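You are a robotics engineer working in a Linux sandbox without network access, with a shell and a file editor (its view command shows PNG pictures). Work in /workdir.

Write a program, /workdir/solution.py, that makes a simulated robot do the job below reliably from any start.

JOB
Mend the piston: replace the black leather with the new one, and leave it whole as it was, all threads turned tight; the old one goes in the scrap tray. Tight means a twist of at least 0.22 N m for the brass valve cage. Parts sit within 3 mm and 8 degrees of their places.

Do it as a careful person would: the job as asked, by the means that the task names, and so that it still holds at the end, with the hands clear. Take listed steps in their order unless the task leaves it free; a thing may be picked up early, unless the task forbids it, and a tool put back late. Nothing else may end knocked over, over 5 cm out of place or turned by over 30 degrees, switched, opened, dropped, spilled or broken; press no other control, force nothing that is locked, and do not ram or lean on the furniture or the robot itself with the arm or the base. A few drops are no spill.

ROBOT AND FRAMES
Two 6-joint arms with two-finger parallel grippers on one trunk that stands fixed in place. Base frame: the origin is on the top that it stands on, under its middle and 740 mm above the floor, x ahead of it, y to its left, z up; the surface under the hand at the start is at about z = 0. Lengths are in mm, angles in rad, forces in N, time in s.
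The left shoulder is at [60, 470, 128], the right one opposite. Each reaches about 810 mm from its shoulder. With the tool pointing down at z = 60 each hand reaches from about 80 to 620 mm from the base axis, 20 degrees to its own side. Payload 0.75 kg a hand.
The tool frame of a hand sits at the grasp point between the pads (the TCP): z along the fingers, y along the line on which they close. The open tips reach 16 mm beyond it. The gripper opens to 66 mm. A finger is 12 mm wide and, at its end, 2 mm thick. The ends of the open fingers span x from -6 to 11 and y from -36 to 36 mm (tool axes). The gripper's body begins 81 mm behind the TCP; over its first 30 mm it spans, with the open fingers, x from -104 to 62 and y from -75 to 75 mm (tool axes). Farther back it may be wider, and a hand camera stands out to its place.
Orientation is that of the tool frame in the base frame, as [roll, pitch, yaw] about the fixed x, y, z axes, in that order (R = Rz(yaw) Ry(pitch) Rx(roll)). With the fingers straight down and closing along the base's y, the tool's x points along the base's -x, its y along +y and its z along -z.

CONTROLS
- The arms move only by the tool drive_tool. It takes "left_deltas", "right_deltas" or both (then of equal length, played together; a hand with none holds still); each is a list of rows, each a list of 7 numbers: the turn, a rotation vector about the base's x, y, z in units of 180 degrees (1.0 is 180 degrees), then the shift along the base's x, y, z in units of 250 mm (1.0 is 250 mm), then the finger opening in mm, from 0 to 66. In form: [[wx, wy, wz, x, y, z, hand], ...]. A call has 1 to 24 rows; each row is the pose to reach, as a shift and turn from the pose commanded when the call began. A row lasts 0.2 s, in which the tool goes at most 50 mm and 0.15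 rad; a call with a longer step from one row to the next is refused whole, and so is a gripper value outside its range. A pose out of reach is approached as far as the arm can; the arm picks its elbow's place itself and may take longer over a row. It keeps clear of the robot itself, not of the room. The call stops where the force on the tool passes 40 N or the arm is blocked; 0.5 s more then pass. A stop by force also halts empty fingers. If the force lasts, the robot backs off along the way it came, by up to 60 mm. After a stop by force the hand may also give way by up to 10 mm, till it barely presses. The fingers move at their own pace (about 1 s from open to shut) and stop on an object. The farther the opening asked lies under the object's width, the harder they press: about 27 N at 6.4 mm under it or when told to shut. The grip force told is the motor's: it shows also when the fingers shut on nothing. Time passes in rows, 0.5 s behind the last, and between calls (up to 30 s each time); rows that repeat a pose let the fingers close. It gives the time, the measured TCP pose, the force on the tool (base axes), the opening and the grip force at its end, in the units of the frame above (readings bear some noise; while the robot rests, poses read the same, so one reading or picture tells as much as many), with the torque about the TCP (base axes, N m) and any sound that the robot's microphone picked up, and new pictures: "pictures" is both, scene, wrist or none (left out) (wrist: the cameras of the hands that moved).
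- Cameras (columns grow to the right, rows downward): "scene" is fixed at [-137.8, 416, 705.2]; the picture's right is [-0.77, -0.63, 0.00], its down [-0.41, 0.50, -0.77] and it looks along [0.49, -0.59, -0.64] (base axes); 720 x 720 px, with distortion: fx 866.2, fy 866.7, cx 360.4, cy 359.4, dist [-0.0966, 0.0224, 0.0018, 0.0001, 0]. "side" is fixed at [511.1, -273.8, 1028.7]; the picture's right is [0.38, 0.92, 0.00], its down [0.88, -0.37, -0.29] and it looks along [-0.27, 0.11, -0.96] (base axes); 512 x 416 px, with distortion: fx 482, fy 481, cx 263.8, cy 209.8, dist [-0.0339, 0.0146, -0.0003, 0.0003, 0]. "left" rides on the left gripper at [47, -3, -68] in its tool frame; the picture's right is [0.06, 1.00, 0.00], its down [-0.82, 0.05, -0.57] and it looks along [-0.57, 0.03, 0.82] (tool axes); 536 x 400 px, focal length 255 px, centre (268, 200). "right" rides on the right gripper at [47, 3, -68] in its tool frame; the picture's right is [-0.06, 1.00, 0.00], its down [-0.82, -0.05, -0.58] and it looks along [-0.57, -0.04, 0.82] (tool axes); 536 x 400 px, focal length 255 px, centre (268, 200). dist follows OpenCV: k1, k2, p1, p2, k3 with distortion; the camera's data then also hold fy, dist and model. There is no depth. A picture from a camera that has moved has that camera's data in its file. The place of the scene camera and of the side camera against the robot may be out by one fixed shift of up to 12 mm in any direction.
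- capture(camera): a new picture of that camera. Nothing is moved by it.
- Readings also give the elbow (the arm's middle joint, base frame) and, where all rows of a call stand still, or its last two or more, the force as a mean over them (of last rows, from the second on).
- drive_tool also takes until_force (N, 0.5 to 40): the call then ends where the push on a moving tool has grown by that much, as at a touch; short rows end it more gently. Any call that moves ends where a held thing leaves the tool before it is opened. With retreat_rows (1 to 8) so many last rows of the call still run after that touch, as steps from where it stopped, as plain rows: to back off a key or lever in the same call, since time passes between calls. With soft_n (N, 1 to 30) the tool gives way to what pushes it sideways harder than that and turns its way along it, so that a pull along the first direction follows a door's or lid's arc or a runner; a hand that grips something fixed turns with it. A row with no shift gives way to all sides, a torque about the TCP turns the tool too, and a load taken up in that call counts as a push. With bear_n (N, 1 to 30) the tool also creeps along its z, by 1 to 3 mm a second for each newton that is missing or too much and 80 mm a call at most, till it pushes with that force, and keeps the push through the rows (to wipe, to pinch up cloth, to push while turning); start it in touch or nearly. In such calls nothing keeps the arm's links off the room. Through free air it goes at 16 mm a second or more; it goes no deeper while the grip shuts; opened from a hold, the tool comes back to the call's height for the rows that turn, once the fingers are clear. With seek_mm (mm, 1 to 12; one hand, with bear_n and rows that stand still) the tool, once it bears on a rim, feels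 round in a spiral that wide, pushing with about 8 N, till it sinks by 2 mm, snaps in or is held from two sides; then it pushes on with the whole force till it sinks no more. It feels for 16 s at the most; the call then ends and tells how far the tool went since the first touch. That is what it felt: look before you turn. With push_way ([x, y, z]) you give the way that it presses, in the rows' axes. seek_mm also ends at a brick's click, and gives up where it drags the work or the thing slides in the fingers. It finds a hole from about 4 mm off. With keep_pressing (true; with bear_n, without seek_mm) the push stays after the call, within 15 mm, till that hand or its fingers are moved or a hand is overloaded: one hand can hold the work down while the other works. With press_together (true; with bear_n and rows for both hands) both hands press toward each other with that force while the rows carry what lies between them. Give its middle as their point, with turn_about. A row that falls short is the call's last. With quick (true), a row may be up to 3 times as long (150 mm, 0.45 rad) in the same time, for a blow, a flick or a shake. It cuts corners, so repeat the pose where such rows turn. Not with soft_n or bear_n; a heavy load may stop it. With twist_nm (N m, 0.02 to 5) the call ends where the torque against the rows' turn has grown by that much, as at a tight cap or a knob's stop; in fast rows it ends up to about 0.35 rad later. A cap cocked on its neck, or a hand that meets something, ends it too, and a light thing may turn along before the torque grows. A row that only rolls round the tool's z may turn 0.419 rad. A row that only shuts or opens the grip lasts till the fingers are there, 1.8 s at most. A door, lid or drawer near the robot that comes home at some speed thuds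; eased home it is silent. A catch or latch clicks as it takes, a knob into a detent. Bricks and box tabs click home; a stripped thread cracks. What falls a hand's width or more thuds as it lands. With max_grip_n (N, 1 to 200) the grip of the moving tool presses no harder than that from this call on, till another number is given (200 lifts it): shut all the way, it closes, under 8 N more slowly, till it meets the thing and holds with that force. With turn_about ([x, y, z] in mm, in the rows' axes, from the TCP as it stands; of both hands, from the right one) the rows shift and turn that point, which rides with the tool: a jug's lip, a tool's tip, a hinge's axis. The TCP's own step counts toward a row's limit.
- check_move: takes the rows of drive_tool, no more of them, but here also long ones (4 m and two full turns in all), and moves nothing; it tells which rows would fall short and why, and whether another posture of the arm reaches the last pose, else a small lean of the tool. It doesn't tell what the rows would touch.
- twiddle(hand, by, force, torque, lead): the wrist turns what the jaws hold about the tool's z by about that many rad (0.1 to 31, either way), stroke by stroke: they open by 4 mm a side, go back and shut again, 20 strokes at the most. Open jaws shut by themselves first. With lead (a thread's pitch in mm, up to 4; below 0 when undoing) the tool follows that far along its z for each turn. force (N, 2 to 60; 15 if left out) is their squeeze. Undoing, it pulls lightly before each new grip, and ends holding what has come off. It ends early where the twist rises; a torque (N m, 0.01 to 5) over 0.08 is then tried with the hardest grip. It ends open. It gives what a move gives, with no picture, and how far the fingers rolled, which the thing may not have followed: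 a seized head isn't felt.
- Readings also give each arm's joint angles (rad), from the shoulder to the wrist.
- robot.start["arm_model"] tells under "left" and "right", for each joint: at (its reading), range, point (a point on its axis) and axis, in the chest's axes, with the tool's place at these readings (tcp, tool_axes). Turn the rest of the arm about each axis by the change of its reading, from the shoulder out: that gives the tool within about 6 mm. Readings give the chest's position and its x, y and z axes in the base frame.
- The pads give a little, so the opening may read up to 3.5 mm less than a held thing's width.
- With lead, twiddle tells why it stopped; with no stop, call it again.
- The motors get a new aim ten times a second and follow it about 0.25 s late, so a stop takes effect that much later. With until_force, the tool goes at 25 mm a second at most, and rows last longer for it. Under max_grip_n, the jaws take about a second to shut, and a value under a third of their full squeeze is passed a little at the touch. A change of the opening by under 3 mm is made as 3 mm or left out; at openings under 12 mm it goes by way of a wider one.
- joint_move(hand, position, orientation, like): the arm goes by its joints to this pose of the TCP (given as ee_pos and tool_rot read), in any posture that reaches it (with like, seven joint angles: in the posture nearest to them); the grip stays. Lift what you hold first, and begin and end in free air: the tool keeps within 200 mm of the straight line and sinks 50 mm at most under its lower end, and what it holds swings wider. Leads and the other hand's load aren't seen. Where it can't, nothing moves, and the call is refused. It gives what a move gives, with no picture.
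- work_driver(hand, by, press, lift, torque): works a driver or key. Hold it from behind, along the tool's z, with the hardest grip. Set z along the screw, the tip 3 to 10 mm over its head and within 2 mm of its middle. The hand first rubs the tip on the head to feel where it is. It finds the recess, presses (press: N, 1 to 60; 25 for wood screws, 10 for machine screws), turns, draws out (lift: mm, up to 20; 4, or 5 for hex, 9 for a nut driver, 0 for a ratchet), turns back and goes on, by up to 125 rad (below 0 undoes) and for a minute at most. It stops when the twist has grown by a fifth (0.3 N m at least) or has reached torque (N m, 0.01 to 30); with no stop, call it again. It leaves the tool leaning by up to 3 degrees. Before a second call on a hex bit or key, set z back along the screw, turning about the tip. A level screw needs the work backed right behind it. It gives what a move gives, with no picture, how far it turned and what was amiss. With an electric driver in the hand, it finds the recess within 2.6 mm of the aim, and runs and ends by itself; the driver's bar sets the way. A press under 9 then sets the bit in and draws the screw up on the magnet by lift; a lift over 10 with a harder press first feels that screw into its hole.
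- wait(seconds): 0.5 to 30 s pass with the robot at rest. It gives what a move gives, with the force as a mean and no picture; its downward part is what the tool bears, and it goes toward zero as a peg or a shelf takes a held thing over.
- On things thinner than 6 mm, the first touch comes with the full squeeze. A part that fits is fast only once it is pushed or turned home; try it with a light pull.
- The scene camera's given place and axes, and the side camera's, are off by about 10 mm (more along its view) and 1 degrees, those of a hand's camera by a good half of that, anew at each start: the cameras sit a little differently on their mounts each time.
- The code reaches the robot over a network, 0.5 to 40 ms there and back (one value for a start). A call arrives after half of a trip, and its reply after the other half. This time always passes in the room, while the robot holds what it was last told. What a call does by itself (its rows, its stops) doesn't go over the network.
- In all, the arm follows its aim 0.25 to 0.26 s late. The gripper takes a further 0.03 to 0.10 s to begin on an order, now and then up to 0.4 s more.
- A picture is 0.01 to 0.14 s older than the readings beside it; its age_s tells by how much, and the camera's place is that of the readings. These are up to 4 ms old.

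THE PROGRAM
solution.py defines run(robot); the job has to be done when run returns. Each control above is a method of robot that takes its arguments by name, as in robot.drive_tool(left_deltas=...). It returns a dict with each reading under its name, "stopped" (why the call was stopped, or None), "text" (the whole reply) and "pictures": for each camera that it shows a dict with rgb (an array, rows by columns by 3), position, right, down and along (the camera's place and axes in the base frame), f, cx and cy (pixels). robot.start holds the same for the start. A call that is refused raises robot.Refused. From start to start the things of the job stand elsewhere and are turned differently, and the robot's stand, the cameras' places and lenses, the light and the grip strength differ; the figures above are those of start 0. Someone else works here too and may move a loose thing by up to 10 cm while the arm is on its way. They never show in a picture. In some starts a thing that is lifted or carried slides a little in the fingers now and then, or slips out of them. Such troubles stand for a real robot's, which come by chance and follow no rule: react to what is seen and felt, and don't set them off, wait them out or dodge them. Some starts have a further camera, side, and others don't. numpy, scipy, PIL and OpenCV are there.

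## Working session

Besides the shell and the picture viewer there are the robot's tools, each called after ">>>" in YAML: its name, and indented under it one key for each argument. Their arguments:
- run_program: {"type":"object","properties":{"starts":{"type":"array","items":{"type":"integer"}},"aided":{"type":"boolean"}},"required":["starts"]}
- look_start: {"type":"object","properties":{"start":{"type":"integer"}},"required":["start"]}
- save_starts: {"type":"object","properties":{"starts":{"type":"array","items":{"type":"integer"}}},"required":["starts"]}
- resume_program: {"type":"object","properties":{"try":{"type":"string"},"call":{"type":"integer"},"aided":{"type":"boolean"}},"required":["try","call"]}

Start 0 reads:
time_s: 0.0
left_ee_pos: [285.8, 38.7, 253.9]
left_tool_rot: [3.126, -0.007, 3.136]
left_contact_force: [0.6, 0.0, -0.9]
left_torque: [-0.04, -0.02, 0.04]
left_grip_width: 66.0
left_finger_force: 0.0
left_joint angles: [1.089, 0.552, 0.0, 0.675, 0.0, 1.932, 1.082]
left_elbow: [156.2, 285.9, 352.0]
right_ee_pos: [307.2, -283.8, 307.6]
right_tool_rot: [-3.135, -0.011, -3.138]
right_contact_force: [0.3, -0.2, 0.2]
right_torque: [0.02, 0.03, -0.02]
right_grip_width: 66.0
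right_finger_force: 0.1
right_joint angles: [0.646, -0.126, 0.0, 1.447, 0.0, 1.834, 0.642]
right_elbow: [77.2, -456.9, 432.9]
chest position: [0.1, 0.1, 127.9]
chest axes: [[1.0, 0.0, 0.0], [0.0, 1.0, 0.0], [0.0, 0.0, 1.0]]
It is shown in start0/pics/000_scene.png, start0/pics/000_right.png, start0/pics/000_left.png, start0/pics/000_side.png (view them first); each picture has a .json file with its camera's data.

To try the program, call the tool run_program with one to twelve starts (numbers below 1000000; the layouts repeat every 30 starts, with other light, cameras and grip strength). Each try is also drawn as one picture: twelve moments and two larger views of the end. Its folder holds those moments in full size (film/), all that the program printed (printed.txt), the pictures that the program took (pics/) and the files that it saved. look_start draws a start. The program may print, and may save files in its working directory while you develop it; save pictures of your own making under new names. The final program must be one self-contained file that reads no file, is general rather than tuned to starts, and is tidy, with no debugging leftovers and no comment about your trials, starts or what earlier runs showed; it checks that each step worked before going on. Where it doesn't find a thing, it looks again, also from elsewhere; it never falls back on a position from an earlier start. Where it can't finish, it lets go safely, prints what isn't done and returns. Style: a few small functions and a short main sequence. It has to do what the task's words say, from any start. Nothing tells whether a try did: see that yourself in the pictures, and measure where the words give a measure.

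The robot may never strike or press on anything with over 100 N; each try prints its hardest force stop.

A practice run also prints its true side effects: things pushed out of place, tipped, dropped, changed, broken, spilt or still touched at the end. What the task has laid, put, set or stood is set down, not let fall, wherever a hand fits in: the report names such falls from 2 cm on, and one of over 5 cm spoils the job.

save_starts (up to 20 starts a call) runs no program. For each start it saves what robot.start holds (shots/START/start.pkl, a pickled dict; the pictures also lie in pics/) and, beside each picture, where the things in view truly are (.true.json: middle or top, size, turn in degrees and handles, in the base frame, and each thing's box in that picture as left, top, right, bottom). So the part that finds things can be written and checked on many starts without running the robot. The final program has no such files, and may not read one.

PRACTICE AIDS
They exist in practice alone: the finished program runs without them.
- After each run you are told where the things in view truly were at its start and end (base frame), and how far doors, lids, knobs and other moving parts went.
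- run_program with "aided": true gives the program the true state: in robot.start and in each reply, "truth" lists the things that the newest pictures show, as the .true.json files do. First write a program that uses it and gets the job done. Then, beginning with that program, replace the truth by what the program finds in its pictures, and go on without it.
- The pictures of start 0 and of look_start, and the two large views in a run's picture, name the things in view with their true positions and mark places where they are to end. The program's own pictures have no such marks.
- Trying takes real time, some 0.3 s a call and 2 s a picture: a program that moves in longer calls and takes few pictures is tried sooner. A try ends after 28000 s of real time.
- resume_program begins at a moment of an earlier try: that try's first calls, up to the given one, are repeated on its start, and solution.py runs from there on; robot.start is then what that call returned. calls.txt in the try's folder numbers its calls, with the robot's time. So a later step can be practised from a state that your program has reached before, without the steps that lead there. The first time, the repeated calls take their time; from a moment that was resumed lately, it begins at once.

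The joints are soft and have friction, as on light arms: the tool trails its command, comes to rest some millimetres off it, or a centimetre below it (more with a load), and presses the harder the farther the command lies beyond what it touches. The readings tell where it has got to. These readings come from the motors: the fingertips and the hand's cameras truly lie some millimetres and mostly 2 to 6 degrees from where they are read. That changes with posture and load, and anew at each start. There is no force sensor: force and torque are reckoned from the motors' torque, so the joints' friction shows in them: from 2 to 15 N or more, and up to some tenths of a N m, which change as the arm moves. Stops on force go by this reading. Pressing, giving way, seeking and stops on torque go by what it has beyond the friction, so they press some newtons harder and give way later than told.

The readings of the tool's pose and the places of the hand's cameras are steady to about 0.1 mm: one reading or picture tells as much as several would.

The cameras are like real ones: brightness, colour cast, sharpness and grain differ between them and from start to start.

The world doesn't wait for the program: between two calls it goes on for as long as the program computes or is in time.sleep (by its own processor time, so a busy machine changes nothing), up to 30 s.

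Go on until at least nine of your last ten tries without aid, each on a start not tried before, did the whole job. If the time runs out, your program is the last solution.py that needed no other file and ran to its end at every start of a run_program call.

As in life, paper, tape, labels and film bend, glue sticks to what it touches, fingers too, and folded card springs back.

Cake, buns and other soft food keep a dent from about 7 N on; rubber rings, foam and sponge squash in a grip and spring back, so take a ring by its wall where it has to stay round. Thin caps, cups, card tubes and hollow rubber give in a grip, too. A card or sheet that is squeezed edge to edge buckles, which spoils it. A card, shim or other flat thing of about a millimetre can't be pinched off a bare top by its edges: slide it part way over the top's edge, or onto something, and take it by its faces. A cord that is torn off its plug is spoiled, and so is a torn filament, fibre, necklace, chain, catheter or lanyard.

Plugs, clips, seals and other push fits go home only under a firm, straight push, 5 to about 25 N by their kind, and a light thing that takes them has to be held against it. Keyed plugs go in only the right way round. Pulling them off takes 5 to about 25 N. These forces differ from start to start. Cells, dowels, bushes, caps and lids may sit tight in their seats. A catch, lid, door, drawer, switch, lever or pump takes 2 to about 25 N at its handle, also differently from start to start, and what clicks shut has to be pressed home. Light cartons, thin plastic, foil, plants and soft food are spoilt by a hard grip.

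```bash
cd /workdir; ls -laR . | head -50; cat start0/pics/*.json; nproc; python3 -c "import cv2, scipy, numpy; print(cv2.__version__, scipy.__version__, numpy.__version__)"
```

```text
.:
total 16
drwxr-xr-x  4 agent agent 4096 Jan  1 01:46 .
drwxr-xr-x 22 root  root  4096 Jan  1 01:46 ..
drwxr-xr-x  2 agent agent 4096 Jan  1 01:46 pics
drwxr-xr-x  3 agent agent 4096 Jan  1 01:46 start0

./pics:
total 8
drwxr-xr-x 2 agent agent 4096 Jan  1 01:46 .
drwxr-xr-x 4 agent agent 4096 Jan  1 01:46 ..

./start0:
total 12
drwxr-xr-x 3 agent agent 4096 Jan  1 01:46 .
drwxr-xr-x 4 agent agent 4096 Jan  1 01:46 ..
drwxr-xr-x 2 agent agent 4096 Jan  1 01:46 pics

./start0/pics:
total 1620
drwxr-xr-x 2 agent agent   4096 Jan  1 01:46 .
drwxr-xr-x 3 agent agent   4096 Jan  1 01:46 ..
-rw-r--r-- 1 agent agent    193 Jan  1  1970 000_left.json
-rw-r--r-- 1 agent agent 314290 Jan  1  1970 000_left.png
-rw-r--r-- 1 agent agent    196 Jan  1  1970 000_right.json
-rw-r--r-- 1 agent agent 337129 Jan  1  1970 000_right.png
-rw-r--r-- 1 agent agent    273 Jan  1  1970 000_scene.json
-rw-r--r-- 1 agent agent 677122 Jan  1  1970 000_scene.png
-rw-r--r-- 1 agent agent    273 Jan  1  1970 000_side.json
-rw-r--r-- 1 agent agent 298059 Jan  1  1970 000_side.png
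{"position": [238.8, 35.4, 322.6], "right": [-0.0543, 0.9984, 0.0161], "down": [0.821, 0.0355, 0.5699], "along": [0.5684, 0.0441, -0.8216], "f": 254.7, "cx": 268.0, "cy": 200.0, "age_s": 0.036}{"position": [261.3, -280.0, 375.8], "right": [0.057, 0.9983, -0.0079], "down": [0.8226, -0.0425, 0.567], "along": [0.5657, -0.0388, -0.8237], "f": 254.7, "cx": 268.0, "cy": 200.0, "age_s": 0.035}{"position": [-137.8, 416.0, 705.2], "right": [-0.7734, -0.634, 0.0], "down": [-0.4068, 0.4962, -0.767], "along": [0.4863, -0.5932, -0.6416], "f": 866.2, "cx": 360.4, "cy": 359.4, "fy": 866.7, "dist": [-0.0966, 0.0224, 0.0018, 0.0001, 0], "model": "radial", "age_s": 0.021}{"position": [511.1, -273.8, 1028.7], "right": [0.382, 0.9242, 0.0], "down": [0.8848, -0.3657, -0.2889], "along": [-0.267, 0.1103, -0.9574], "f": 482.0, "cx": 263.8, "cy": 209.8, "fy": 481.0, "dist": [-0.0339, 0.0146, -0.0003, 0.0003, 0], "model": "radial", "age_s": 0.034}2
4.12.0 1.16.1 2.3.5
```

View /workdir/start0/pics/000_scene.png

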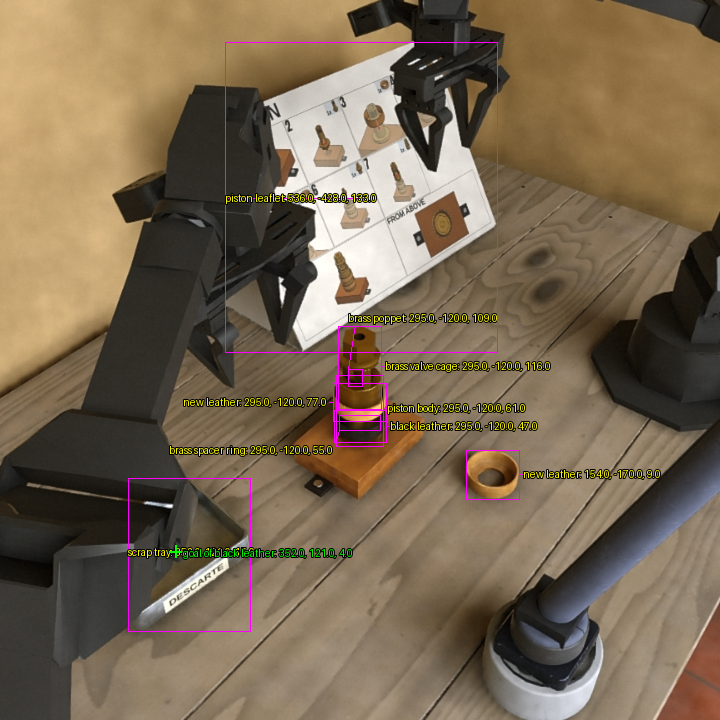

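View /workdir/start0/pics/000_left.png

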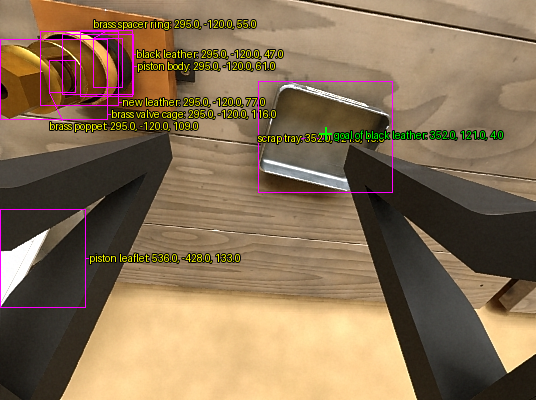

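View /workdir/start0/pics/000_right.png

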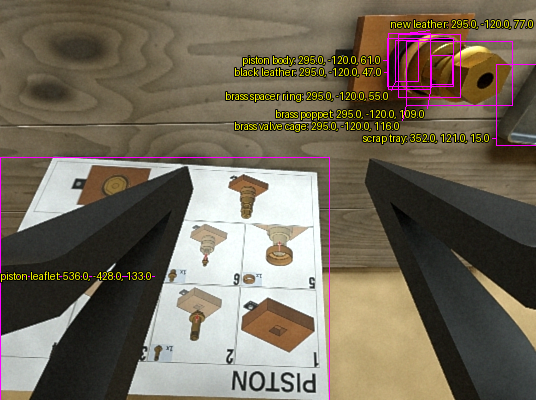

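View /workdir/start0/pics/000_side.png

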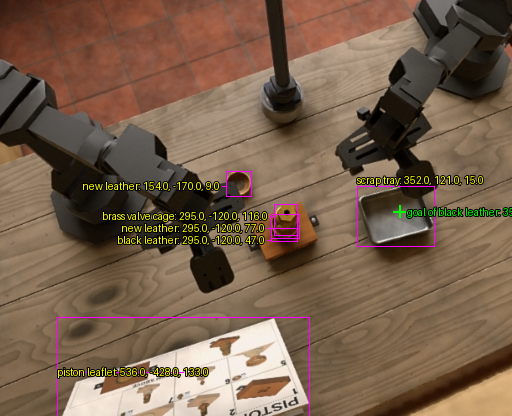

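>>> save_starts:
  starts: [0,1,2,3,4,5,6,7,8,9,10,11,12,13,14,15,16,17,18,19]

```text
shots/0: start.pkl, pics/000_scene.true.json, pics/000_right.true.json, pics/000_left.true.json, pics/000_side.true.json
shots/1: start.pkl, pics/000_scene.true.json, pics/000_right.true.json, pics/000_left.true.json, pics/000_side.true.json
shots/2: start.pkl, pics/000_scene.true.json, pics/000_right.true.json, pics/000_left.true.json, pics/000_side.true.json
shots/3: start.pkl, pics/000_scene.true.json, pics/000_right.true.json, pics/000_left.true.json, pics/000_side.true.json
shots/4: start.pkl, pics/000_scene.true.json, pics/000_right.true.json, pics/000_left.true.json, pics/000_side.true.json
shots/5: start.pkl, pics/000_scene.true.json, pics/000_right.true.json, pics/000_left.true.json, pics/000_side.true.json
shots/6: start.pkl, pics/000_scene.true.json, pics/000_right.true.json, pics/000_left.true.json, pics/000_side.true.json
shots/7: start.pkl, pics/000_scene.true.json, pics/000_right.true.json, pics/000_left.true.json, pics/000_side.true.json
shots/8: start.pkl, pics/000_scene.true.json, pics/000_right.true.json, pics/000_left.true.json, pics/000_side.true.json
shots/9: start.pkl, pics/000_scene.true.json, pics/000_right.true.json, pics/000_left.true.json, pics/000_side.true.json
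shots/10: start.pkl, pics/000_scene.true.json, pics/000_right.true.json, pics/000_left.true.json, pics/000_side.true.json
shots/11: start.pkl, pics/000_scene.true.json, pics/000_right.true.json, pics/000_left.true.json, pics/000_side.true.json
shots/12: start.pkl, pics/000_scene.true.json, pics/000_right.true.json, pics/000_left.true.json, pics/000_side.true.json
shots/13: start.pkl, pics/000_scene.true.json, pics/000_right.true.json, pics/000_left.true.json, pics/000_side.true.json
shots/14: start.pkl, pics/000_scene.true.json, pics/000_right.true.json, pics/000_left.true.json, pics/000_side.true.json
shots/15: start.pkl, pics/000_scene.true.json, pics/000_right.true.json, pics/000_left.true.json, pics/000_side.true.json
shots/16: start.pkl, pics/000_scene.true.json, pics/000_right.true.json, pics/000_left.true.json, pics/000_side.true.json
shots/17: start.pkl, pics/000_scene.true.json, pics/000_right.true.json, pics/000_left.true.json, pics/000_side.true.json
shots/18: start.pkl, pics/000_scene.true.json, pics/000_right.true.json, pics/000_left.true.json, pics/000_side.true.json
shots/19: start.pkl, pics/000_scene.true.json, pics/000_right.true.json, pics/000_left.true.json, pics/000_side.true.json
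```

>>> save_starts:
  starts: [20,21,22,23,24,25,26,27,28,29]

```text
shots/20: start.pkl, pics/000_scene.true.json, pics/000_right.true.json, pics/000_left.true.json, pics/000_side.true.json
shots/21: start.pkl, pics/000_scene.true.json, pics/000_right.true.json, pics/000_left.true.json, pics/000_side.true.json
shots/22: start.pkl, pics/000_scene.true.json, pics/000_right.true.json, pics/000_left.true.json, pics/000_side.true.json
shots/23: start.pkl, pics/000_scene.true.json, pics/000_right.true.json, pics/000_left.true.json, pics/000_side.true.json
shots/24: start.pkl, pics/000_scene.true.json, pics/000_right.true.json, pics/000_left.true.json, pics/000_side.true.json
shots/25: start.pkl, pics/000_scene.true.json, pics/000_right.true.json, pics/000_left.true.json, pics/000_side.true.json
shots/26: start.pkl, pics/000_scene.true.json, pics/000_right.true.json, pics/000_left.true.json, pics/000_side.true.json
shots/27: start.pkl, pics/000_scene.true.json, pics/000_right.true.json, pics/000_left.true.json, pics/000_side.true.json
shots/28: start.pkl, pics/000_scene.true.json, pics/000_right.true.json, pics/000_left.true.json, pics/000_side.true.json
shots/29: start.pkl, pics/000_scene.true.json, pics/000_right.true.json, pics/000_left.true.json, pics/000_side.true.json
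```

```bash
cd /workdir; ls -R shots/0; cat shots/0/pics/000_scene.true.json; python3 -c "
import pickle
d=pickle.load(open('shots/0/start.pkl','rb'))
for k,v in d.items():
    if k=='pictures':
        for c,p in v.items():
            print(c,{a:(b.shape if hasattr(b,'shape') and a=='rgb' else b) for a,b in p.items()})
    else: print(k,repr(v))
"
```

```text
shots/0:
pics
start.pkl

shots/0/pics:
000_left.json
000_left.png
000_left.true.json
000_right.json
000_right.png
000_right.true.json
000_scene.json
000_scene.png
000_scene.true.json
000_side.json
000_side.png
000_side.true.json
{"time_s": 0.0, "things": [{"name": "piston body", "centre": [295.0, -120.0, 61.0], "size": [52.0, 52.0, 90.0], "yaw": -90.0, "tilt": 0, "foot_top_z": [16.0, 106.0], "box": [336, 375, 383, 446]}, {"name": "new leather", "centre": [154.0, -170.0, 9.0], "size": [56.0, 56.0, 18.0], "yaw": 58.0, "tilt": 0, "foot_top_z": [0.0, 18.0], "box": [466, 450, 519, 499]}, {"name": "brass spacer ring", "centre": [295.0, -120.0, 55.0], "size": [45.0, 45.0, 26.0], "yaw": -90.0, "tilt": 0, "foot_top_z": [42.0, 68.0], "box": [339, 415, 380, 430]}, {"name": "new leather", "centre": [295.0, -120.0, 77.0], "size": [56.0, 56.0, 18.0], "yaw": -90.0, "tilt": 0, "foot_top_z": [68.0, 86.0], "box": [333, 383, 386, 421]}, {"name": "brass poppet", "centre": [295.0, -120.0, 109.0], "size": [25.0, 25.0, 36.0], "yaw": -90.0, "tilt": 0, "foot_top_z": [91.0, 128.0], "box": [348, 369, 362, 386]}, {"name": "brass valve cage", "centre": [295.0, -120.0, 116.0], "size": [45.0, 45.0, 89.0], "yaw": -90.0, "tilt": 0, "foot_top_z": [72.0, 161.0], "box": [338, 326, 381, 409]}, {"name": "black leather", "centre": [295.0, -120.0, 47.0], "size": [56.0, 56.0, 18.0], "yaw": -90.0, "tilt": 0, "foot_top_z": [38.0, 56.0], "box": [334, 410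, 386, 442]}, {"name": "scrap tray", "top": [352.0, 121.0, 4.0], "size": [100.0, 130.0], "yaw": -7.0}, {"name": "scrap tray", "centre": [352.0, 121.0, 15.0], "size": [140.0, 110.0, 30.0], "yaw": -97.0, "tilt": 0, "foot_top_z": [0.0, 30.0], "box": [128, 478, 250, 631]}, {"name": "piston leaflet", "centre": [536.0, -428.0, 133.0], "size": [420.0, 193.0, 265.0], "yaw": -95.0, "tilt": 0, "foot_top_z": [0.0, 265.0], "box": [225, 42, 497, 352]}]}stopped None
text 'time_s: 0.0\nleft_ee_pos: [285.8, 38.7, 253.9]\nleft_tool_rot: [3.126, -0.007, 3.136]\nleft_contact_force: [0.6, 0.0, -0.9]\nleft_torque: [-0.04, -0.02, 0.04]\nleft_grip_width: 66.0\nleft_finger_force: 0.0\nleft_joint angles: [1.089, 0.552, 0.0, 0.675, 0.0, 1.932, 1.082]\nleft_elbow: [156.2, 285.9, 352.0]\nright_ee_pos: [307.2, -283.8, 307.6]\nright_tool_rot: [-3.135, -0.011, -3.138]\nright_contact_force: [0.3, -0.2, 0.2]\nright_torque: [0.02, 0.03, -0.02]\nright_grip_width: 66.0\nright_finger_force: 0.1\nright_joint angles: [0.646, -0.126, 0.0, 1.447, 0.0, 1.834, 0.642]\nright_elbow: [77.2, -456.9, 432.9]\nchest position: [0.1, 0.1, 127.9]\nchest axes: [[1.0, 0.0, 0.0], [0.0, 1.0, 0.0], [0.0, 0.0, 1.0]]'
time_s 0.0
left_ee_pos [285.8, 38.7, 253.9]
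left_tool_rot [3.126, -0.007, 3.136]
left_contact_force [0.6, 0.0, -0.9]
left_torque [-0.04, -0.02, 0.04]
left_grip_width 66.0
left_finger_force 0.0
left_joint angles [1.089, 0.552, 0.0, 0.675, 0.0, 1.932, 1.082]
left_elbow [156.2, 285.9, 352.0]
right_ee_pos [307.2, -283.8, 307.6]
right_tool_rot [-3.135, -0.011, -3.138]
right_contact_force [0.3, -0.2, 0.2]
right_torque [0.02, 0.03, -0.02]
right_grip_width 66.0
right_finger_force 0.1
right_joint angles [0.646, -0.126, 0.0, 1.447, 0.0, 1.834, 0.642]
right_elbow [77.2, -456.9, 432.9]
chest position [0.1, 0.1, 127.9]
chest axes [[1.0, 0.0, 0.0], [0.0, 1.0, 0.0], [0.0, 0.0, 1.0]]
scene {'position': array([-137.8,  416. ,  705.2]), 'right': array([-0.7734, -0.634 ,  0.    ]), 'down': array([-0.4068,  0.4962, -0.767 ]), 'along': array([ 0.4863, -0.5932, -0.6416]), 'f': 866.2, 'cx': 360.4, 'cy': 359.4, 'fy': 866.7, 'dist': array([-0.0966,  0.0224,  0.0018,  0.0001,  0.    ]), 'model': 'radial', 'age_s': 0.021, 'rgb': (720, 720, 3)}
right {'position': array([ 261.3, -280. ,  375.8]), 'right': array([ 0.057 ,  0.9983, -0.0079]), 'down': array([ 0.8226, -0.0425,  0.567 ]), 'along': array([ 0.5657, -0.0388, -0.8237]), 'f': 254.7, 'cx': 268.0, 'cy': 200.0, 'age_s': 0.035, 'rgb': (400, 536, 3)}
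left {'position': array([238.8,  35.4, 322.6]), 'right': array([-0.0543,  0.9984,  0.0161]), 'down': array([0.821 , 0.0355, 0.5699]), 'along': array([ 0.5684,  0.0441, -0.8216]), 'f': 254.7, 'cx': 268.0, 'cy': 200.0, 'age_s': 0.036, 'rgb': (400, 536, 3)}
side {'position': array([ 511.1, -273.8, 1028.7]), 'right': array([0.382 , 0.9242, 0.    ]), 'down': array([ 0.8848, -0.3657, -0.2889]), 'along': array([-0.267 ,  0.1103, -0.9574]), 'f': 482.0, 'cx': 263.8, 'cy': 209.8, 'fy': 481.0, 'dist': array([-0.0339,  0.0146, -0.0003,  0.0003,  0.    ]), 'model': 'radial', 'age_s': 0.034, 'rgb': (416, 512, 3)}
arm_model {'left': {'at': [1.08909, 0.55117, 0.00017, 0.67544, -0.00017, 1.9326, 1.08228], 'range': [[-3.05433, 3.05433], [-1.81514, 1.22173], [0.0, 0.0], [0.03491, 3.10669], [-3.05433, 3.05433], [-1.8326, 2.19911], [-3.05433, 3.05433]], 'point': [[60.0, 470.0, -48.0], [60.0, 470.0, 0.0], [60.0, 470.0, 0.0], [156.3, 285.8, 224.4], [243.5, 119.0, 291.9], [287.1, 35.6, 325.7], [286.3, 37.2, 220.9]], 'axis': [[0.0, 0.0, -1.0], [0.8862, 0.4633, 0.0], [0.0, 0.0, 0.0], [0.8862, 0.4633, 0.0], [-0.4361, 0.8342, -0.3375], [0.8862, 0.4634, 0.0001], [0.008, -0.0156, 0.9998]], 'slides': [False, False, False, False, False, False, False], 'tcp': [285.6, 38.7, 126.0], 'tool_axes': [[-1.0, 0.0058, 0.0073], [0.0059, 0.9999, 0.0156], [-0.0072, 0.0156, -0.9999]]}, 'right': {'at': [0.64525, -0.12601, 0.0, 1.44688, 0.0007, 1.83382, 0.64193], 'range': [[-3.05433, 3.05433], [-1.81514, 1.22173], [0.0, 0.0], [0.03491, 3.10669], [-3.05433, 3.05433], [-1.8326, 2.19911], [-3.05433, 3.05433]], 'point': [[60.0, -470.0, -48.0], [60.0, -470.0, 0.0], [60.0, -470.0, 0.0], [77.1, -457.1, 305.1], [231.9, -340.6, 354.6], [309.3, -282.3, 379.3], [308.2, -283.1, 274.6]], 'axis': [[0.0, 0.0, 1.0], [-0.6014, 0.799,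 0.0], [0.0, 0.0, 0.0], [-0.6014, 0.799, 0.0], [0.7741, 0.5827, 0.2473], [-0.6015, 0.7988, 0.0007], [-0.011, -0.0074, -0.9999]], 'slides': [False, False, False, False, False, False, False], 'tcp': [307.2, -283.8, 179.6], 'tool_axes': [[-0.9999, -0.0027, 0.0102], [-0.0028, 1.0, -0.0073], [-0.0102, -0.0074, -0.9999]]}}
```

```bash
cd /workdir; python3 -c "
import json,glob,pickle
for s in range(30):
    th={}
    for f in sorted(glob.glob(f'shots/{s}/pics/*.true.json')):
        for t in json.load(open(f))['things']:
            if 'centre' in t: th[(t['name'],tuple(t['centre']))]=t
    d=pickle.load(open(f'shots/{s}/start.pkl','rb'))
    print('---',s,[c for c in ['scene','side','left','right'] if c in d], d['left_ee_pos'],d['right_ee_pos'],d['scene']['position'], d['arm_model']['left']['point'][1], d['chest position'])
    for k,t in sorted(th.items()): print('   ',t['name'],t['centre'],t['size'],t['yaw'],t['foot_top_z'])
" | head -170
python3 -c "
from PIL import Image
ims=[Image.open(f'/workdir/shots/{s}/pics/000_scene.png').resize((480,480)) for s in range(30)]
for k in range(3):
    W=Image.new('RGB',(480*4,480*3))
    for i,im in enumerate(ims[k*12:k*12+12]): W.paste(im,((i%4)*480,(i//4)*480))
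    W.save(f'/workdir/pics/sheet{k}.png')
"
```

```text
Traceback (most recent call last):
  File "<string>", line 9, in <module>
    print('---',s,[c for c in ['scene','side','left','right'] if c in d], d['left_ee_pos'],d['right_ee_pos'],d['scene']['position'], d['arm_model']['left']['point'][1], d['chest position'])
                                                                                                             ~^^^^^^^^^
KeyError: 'scene'
```

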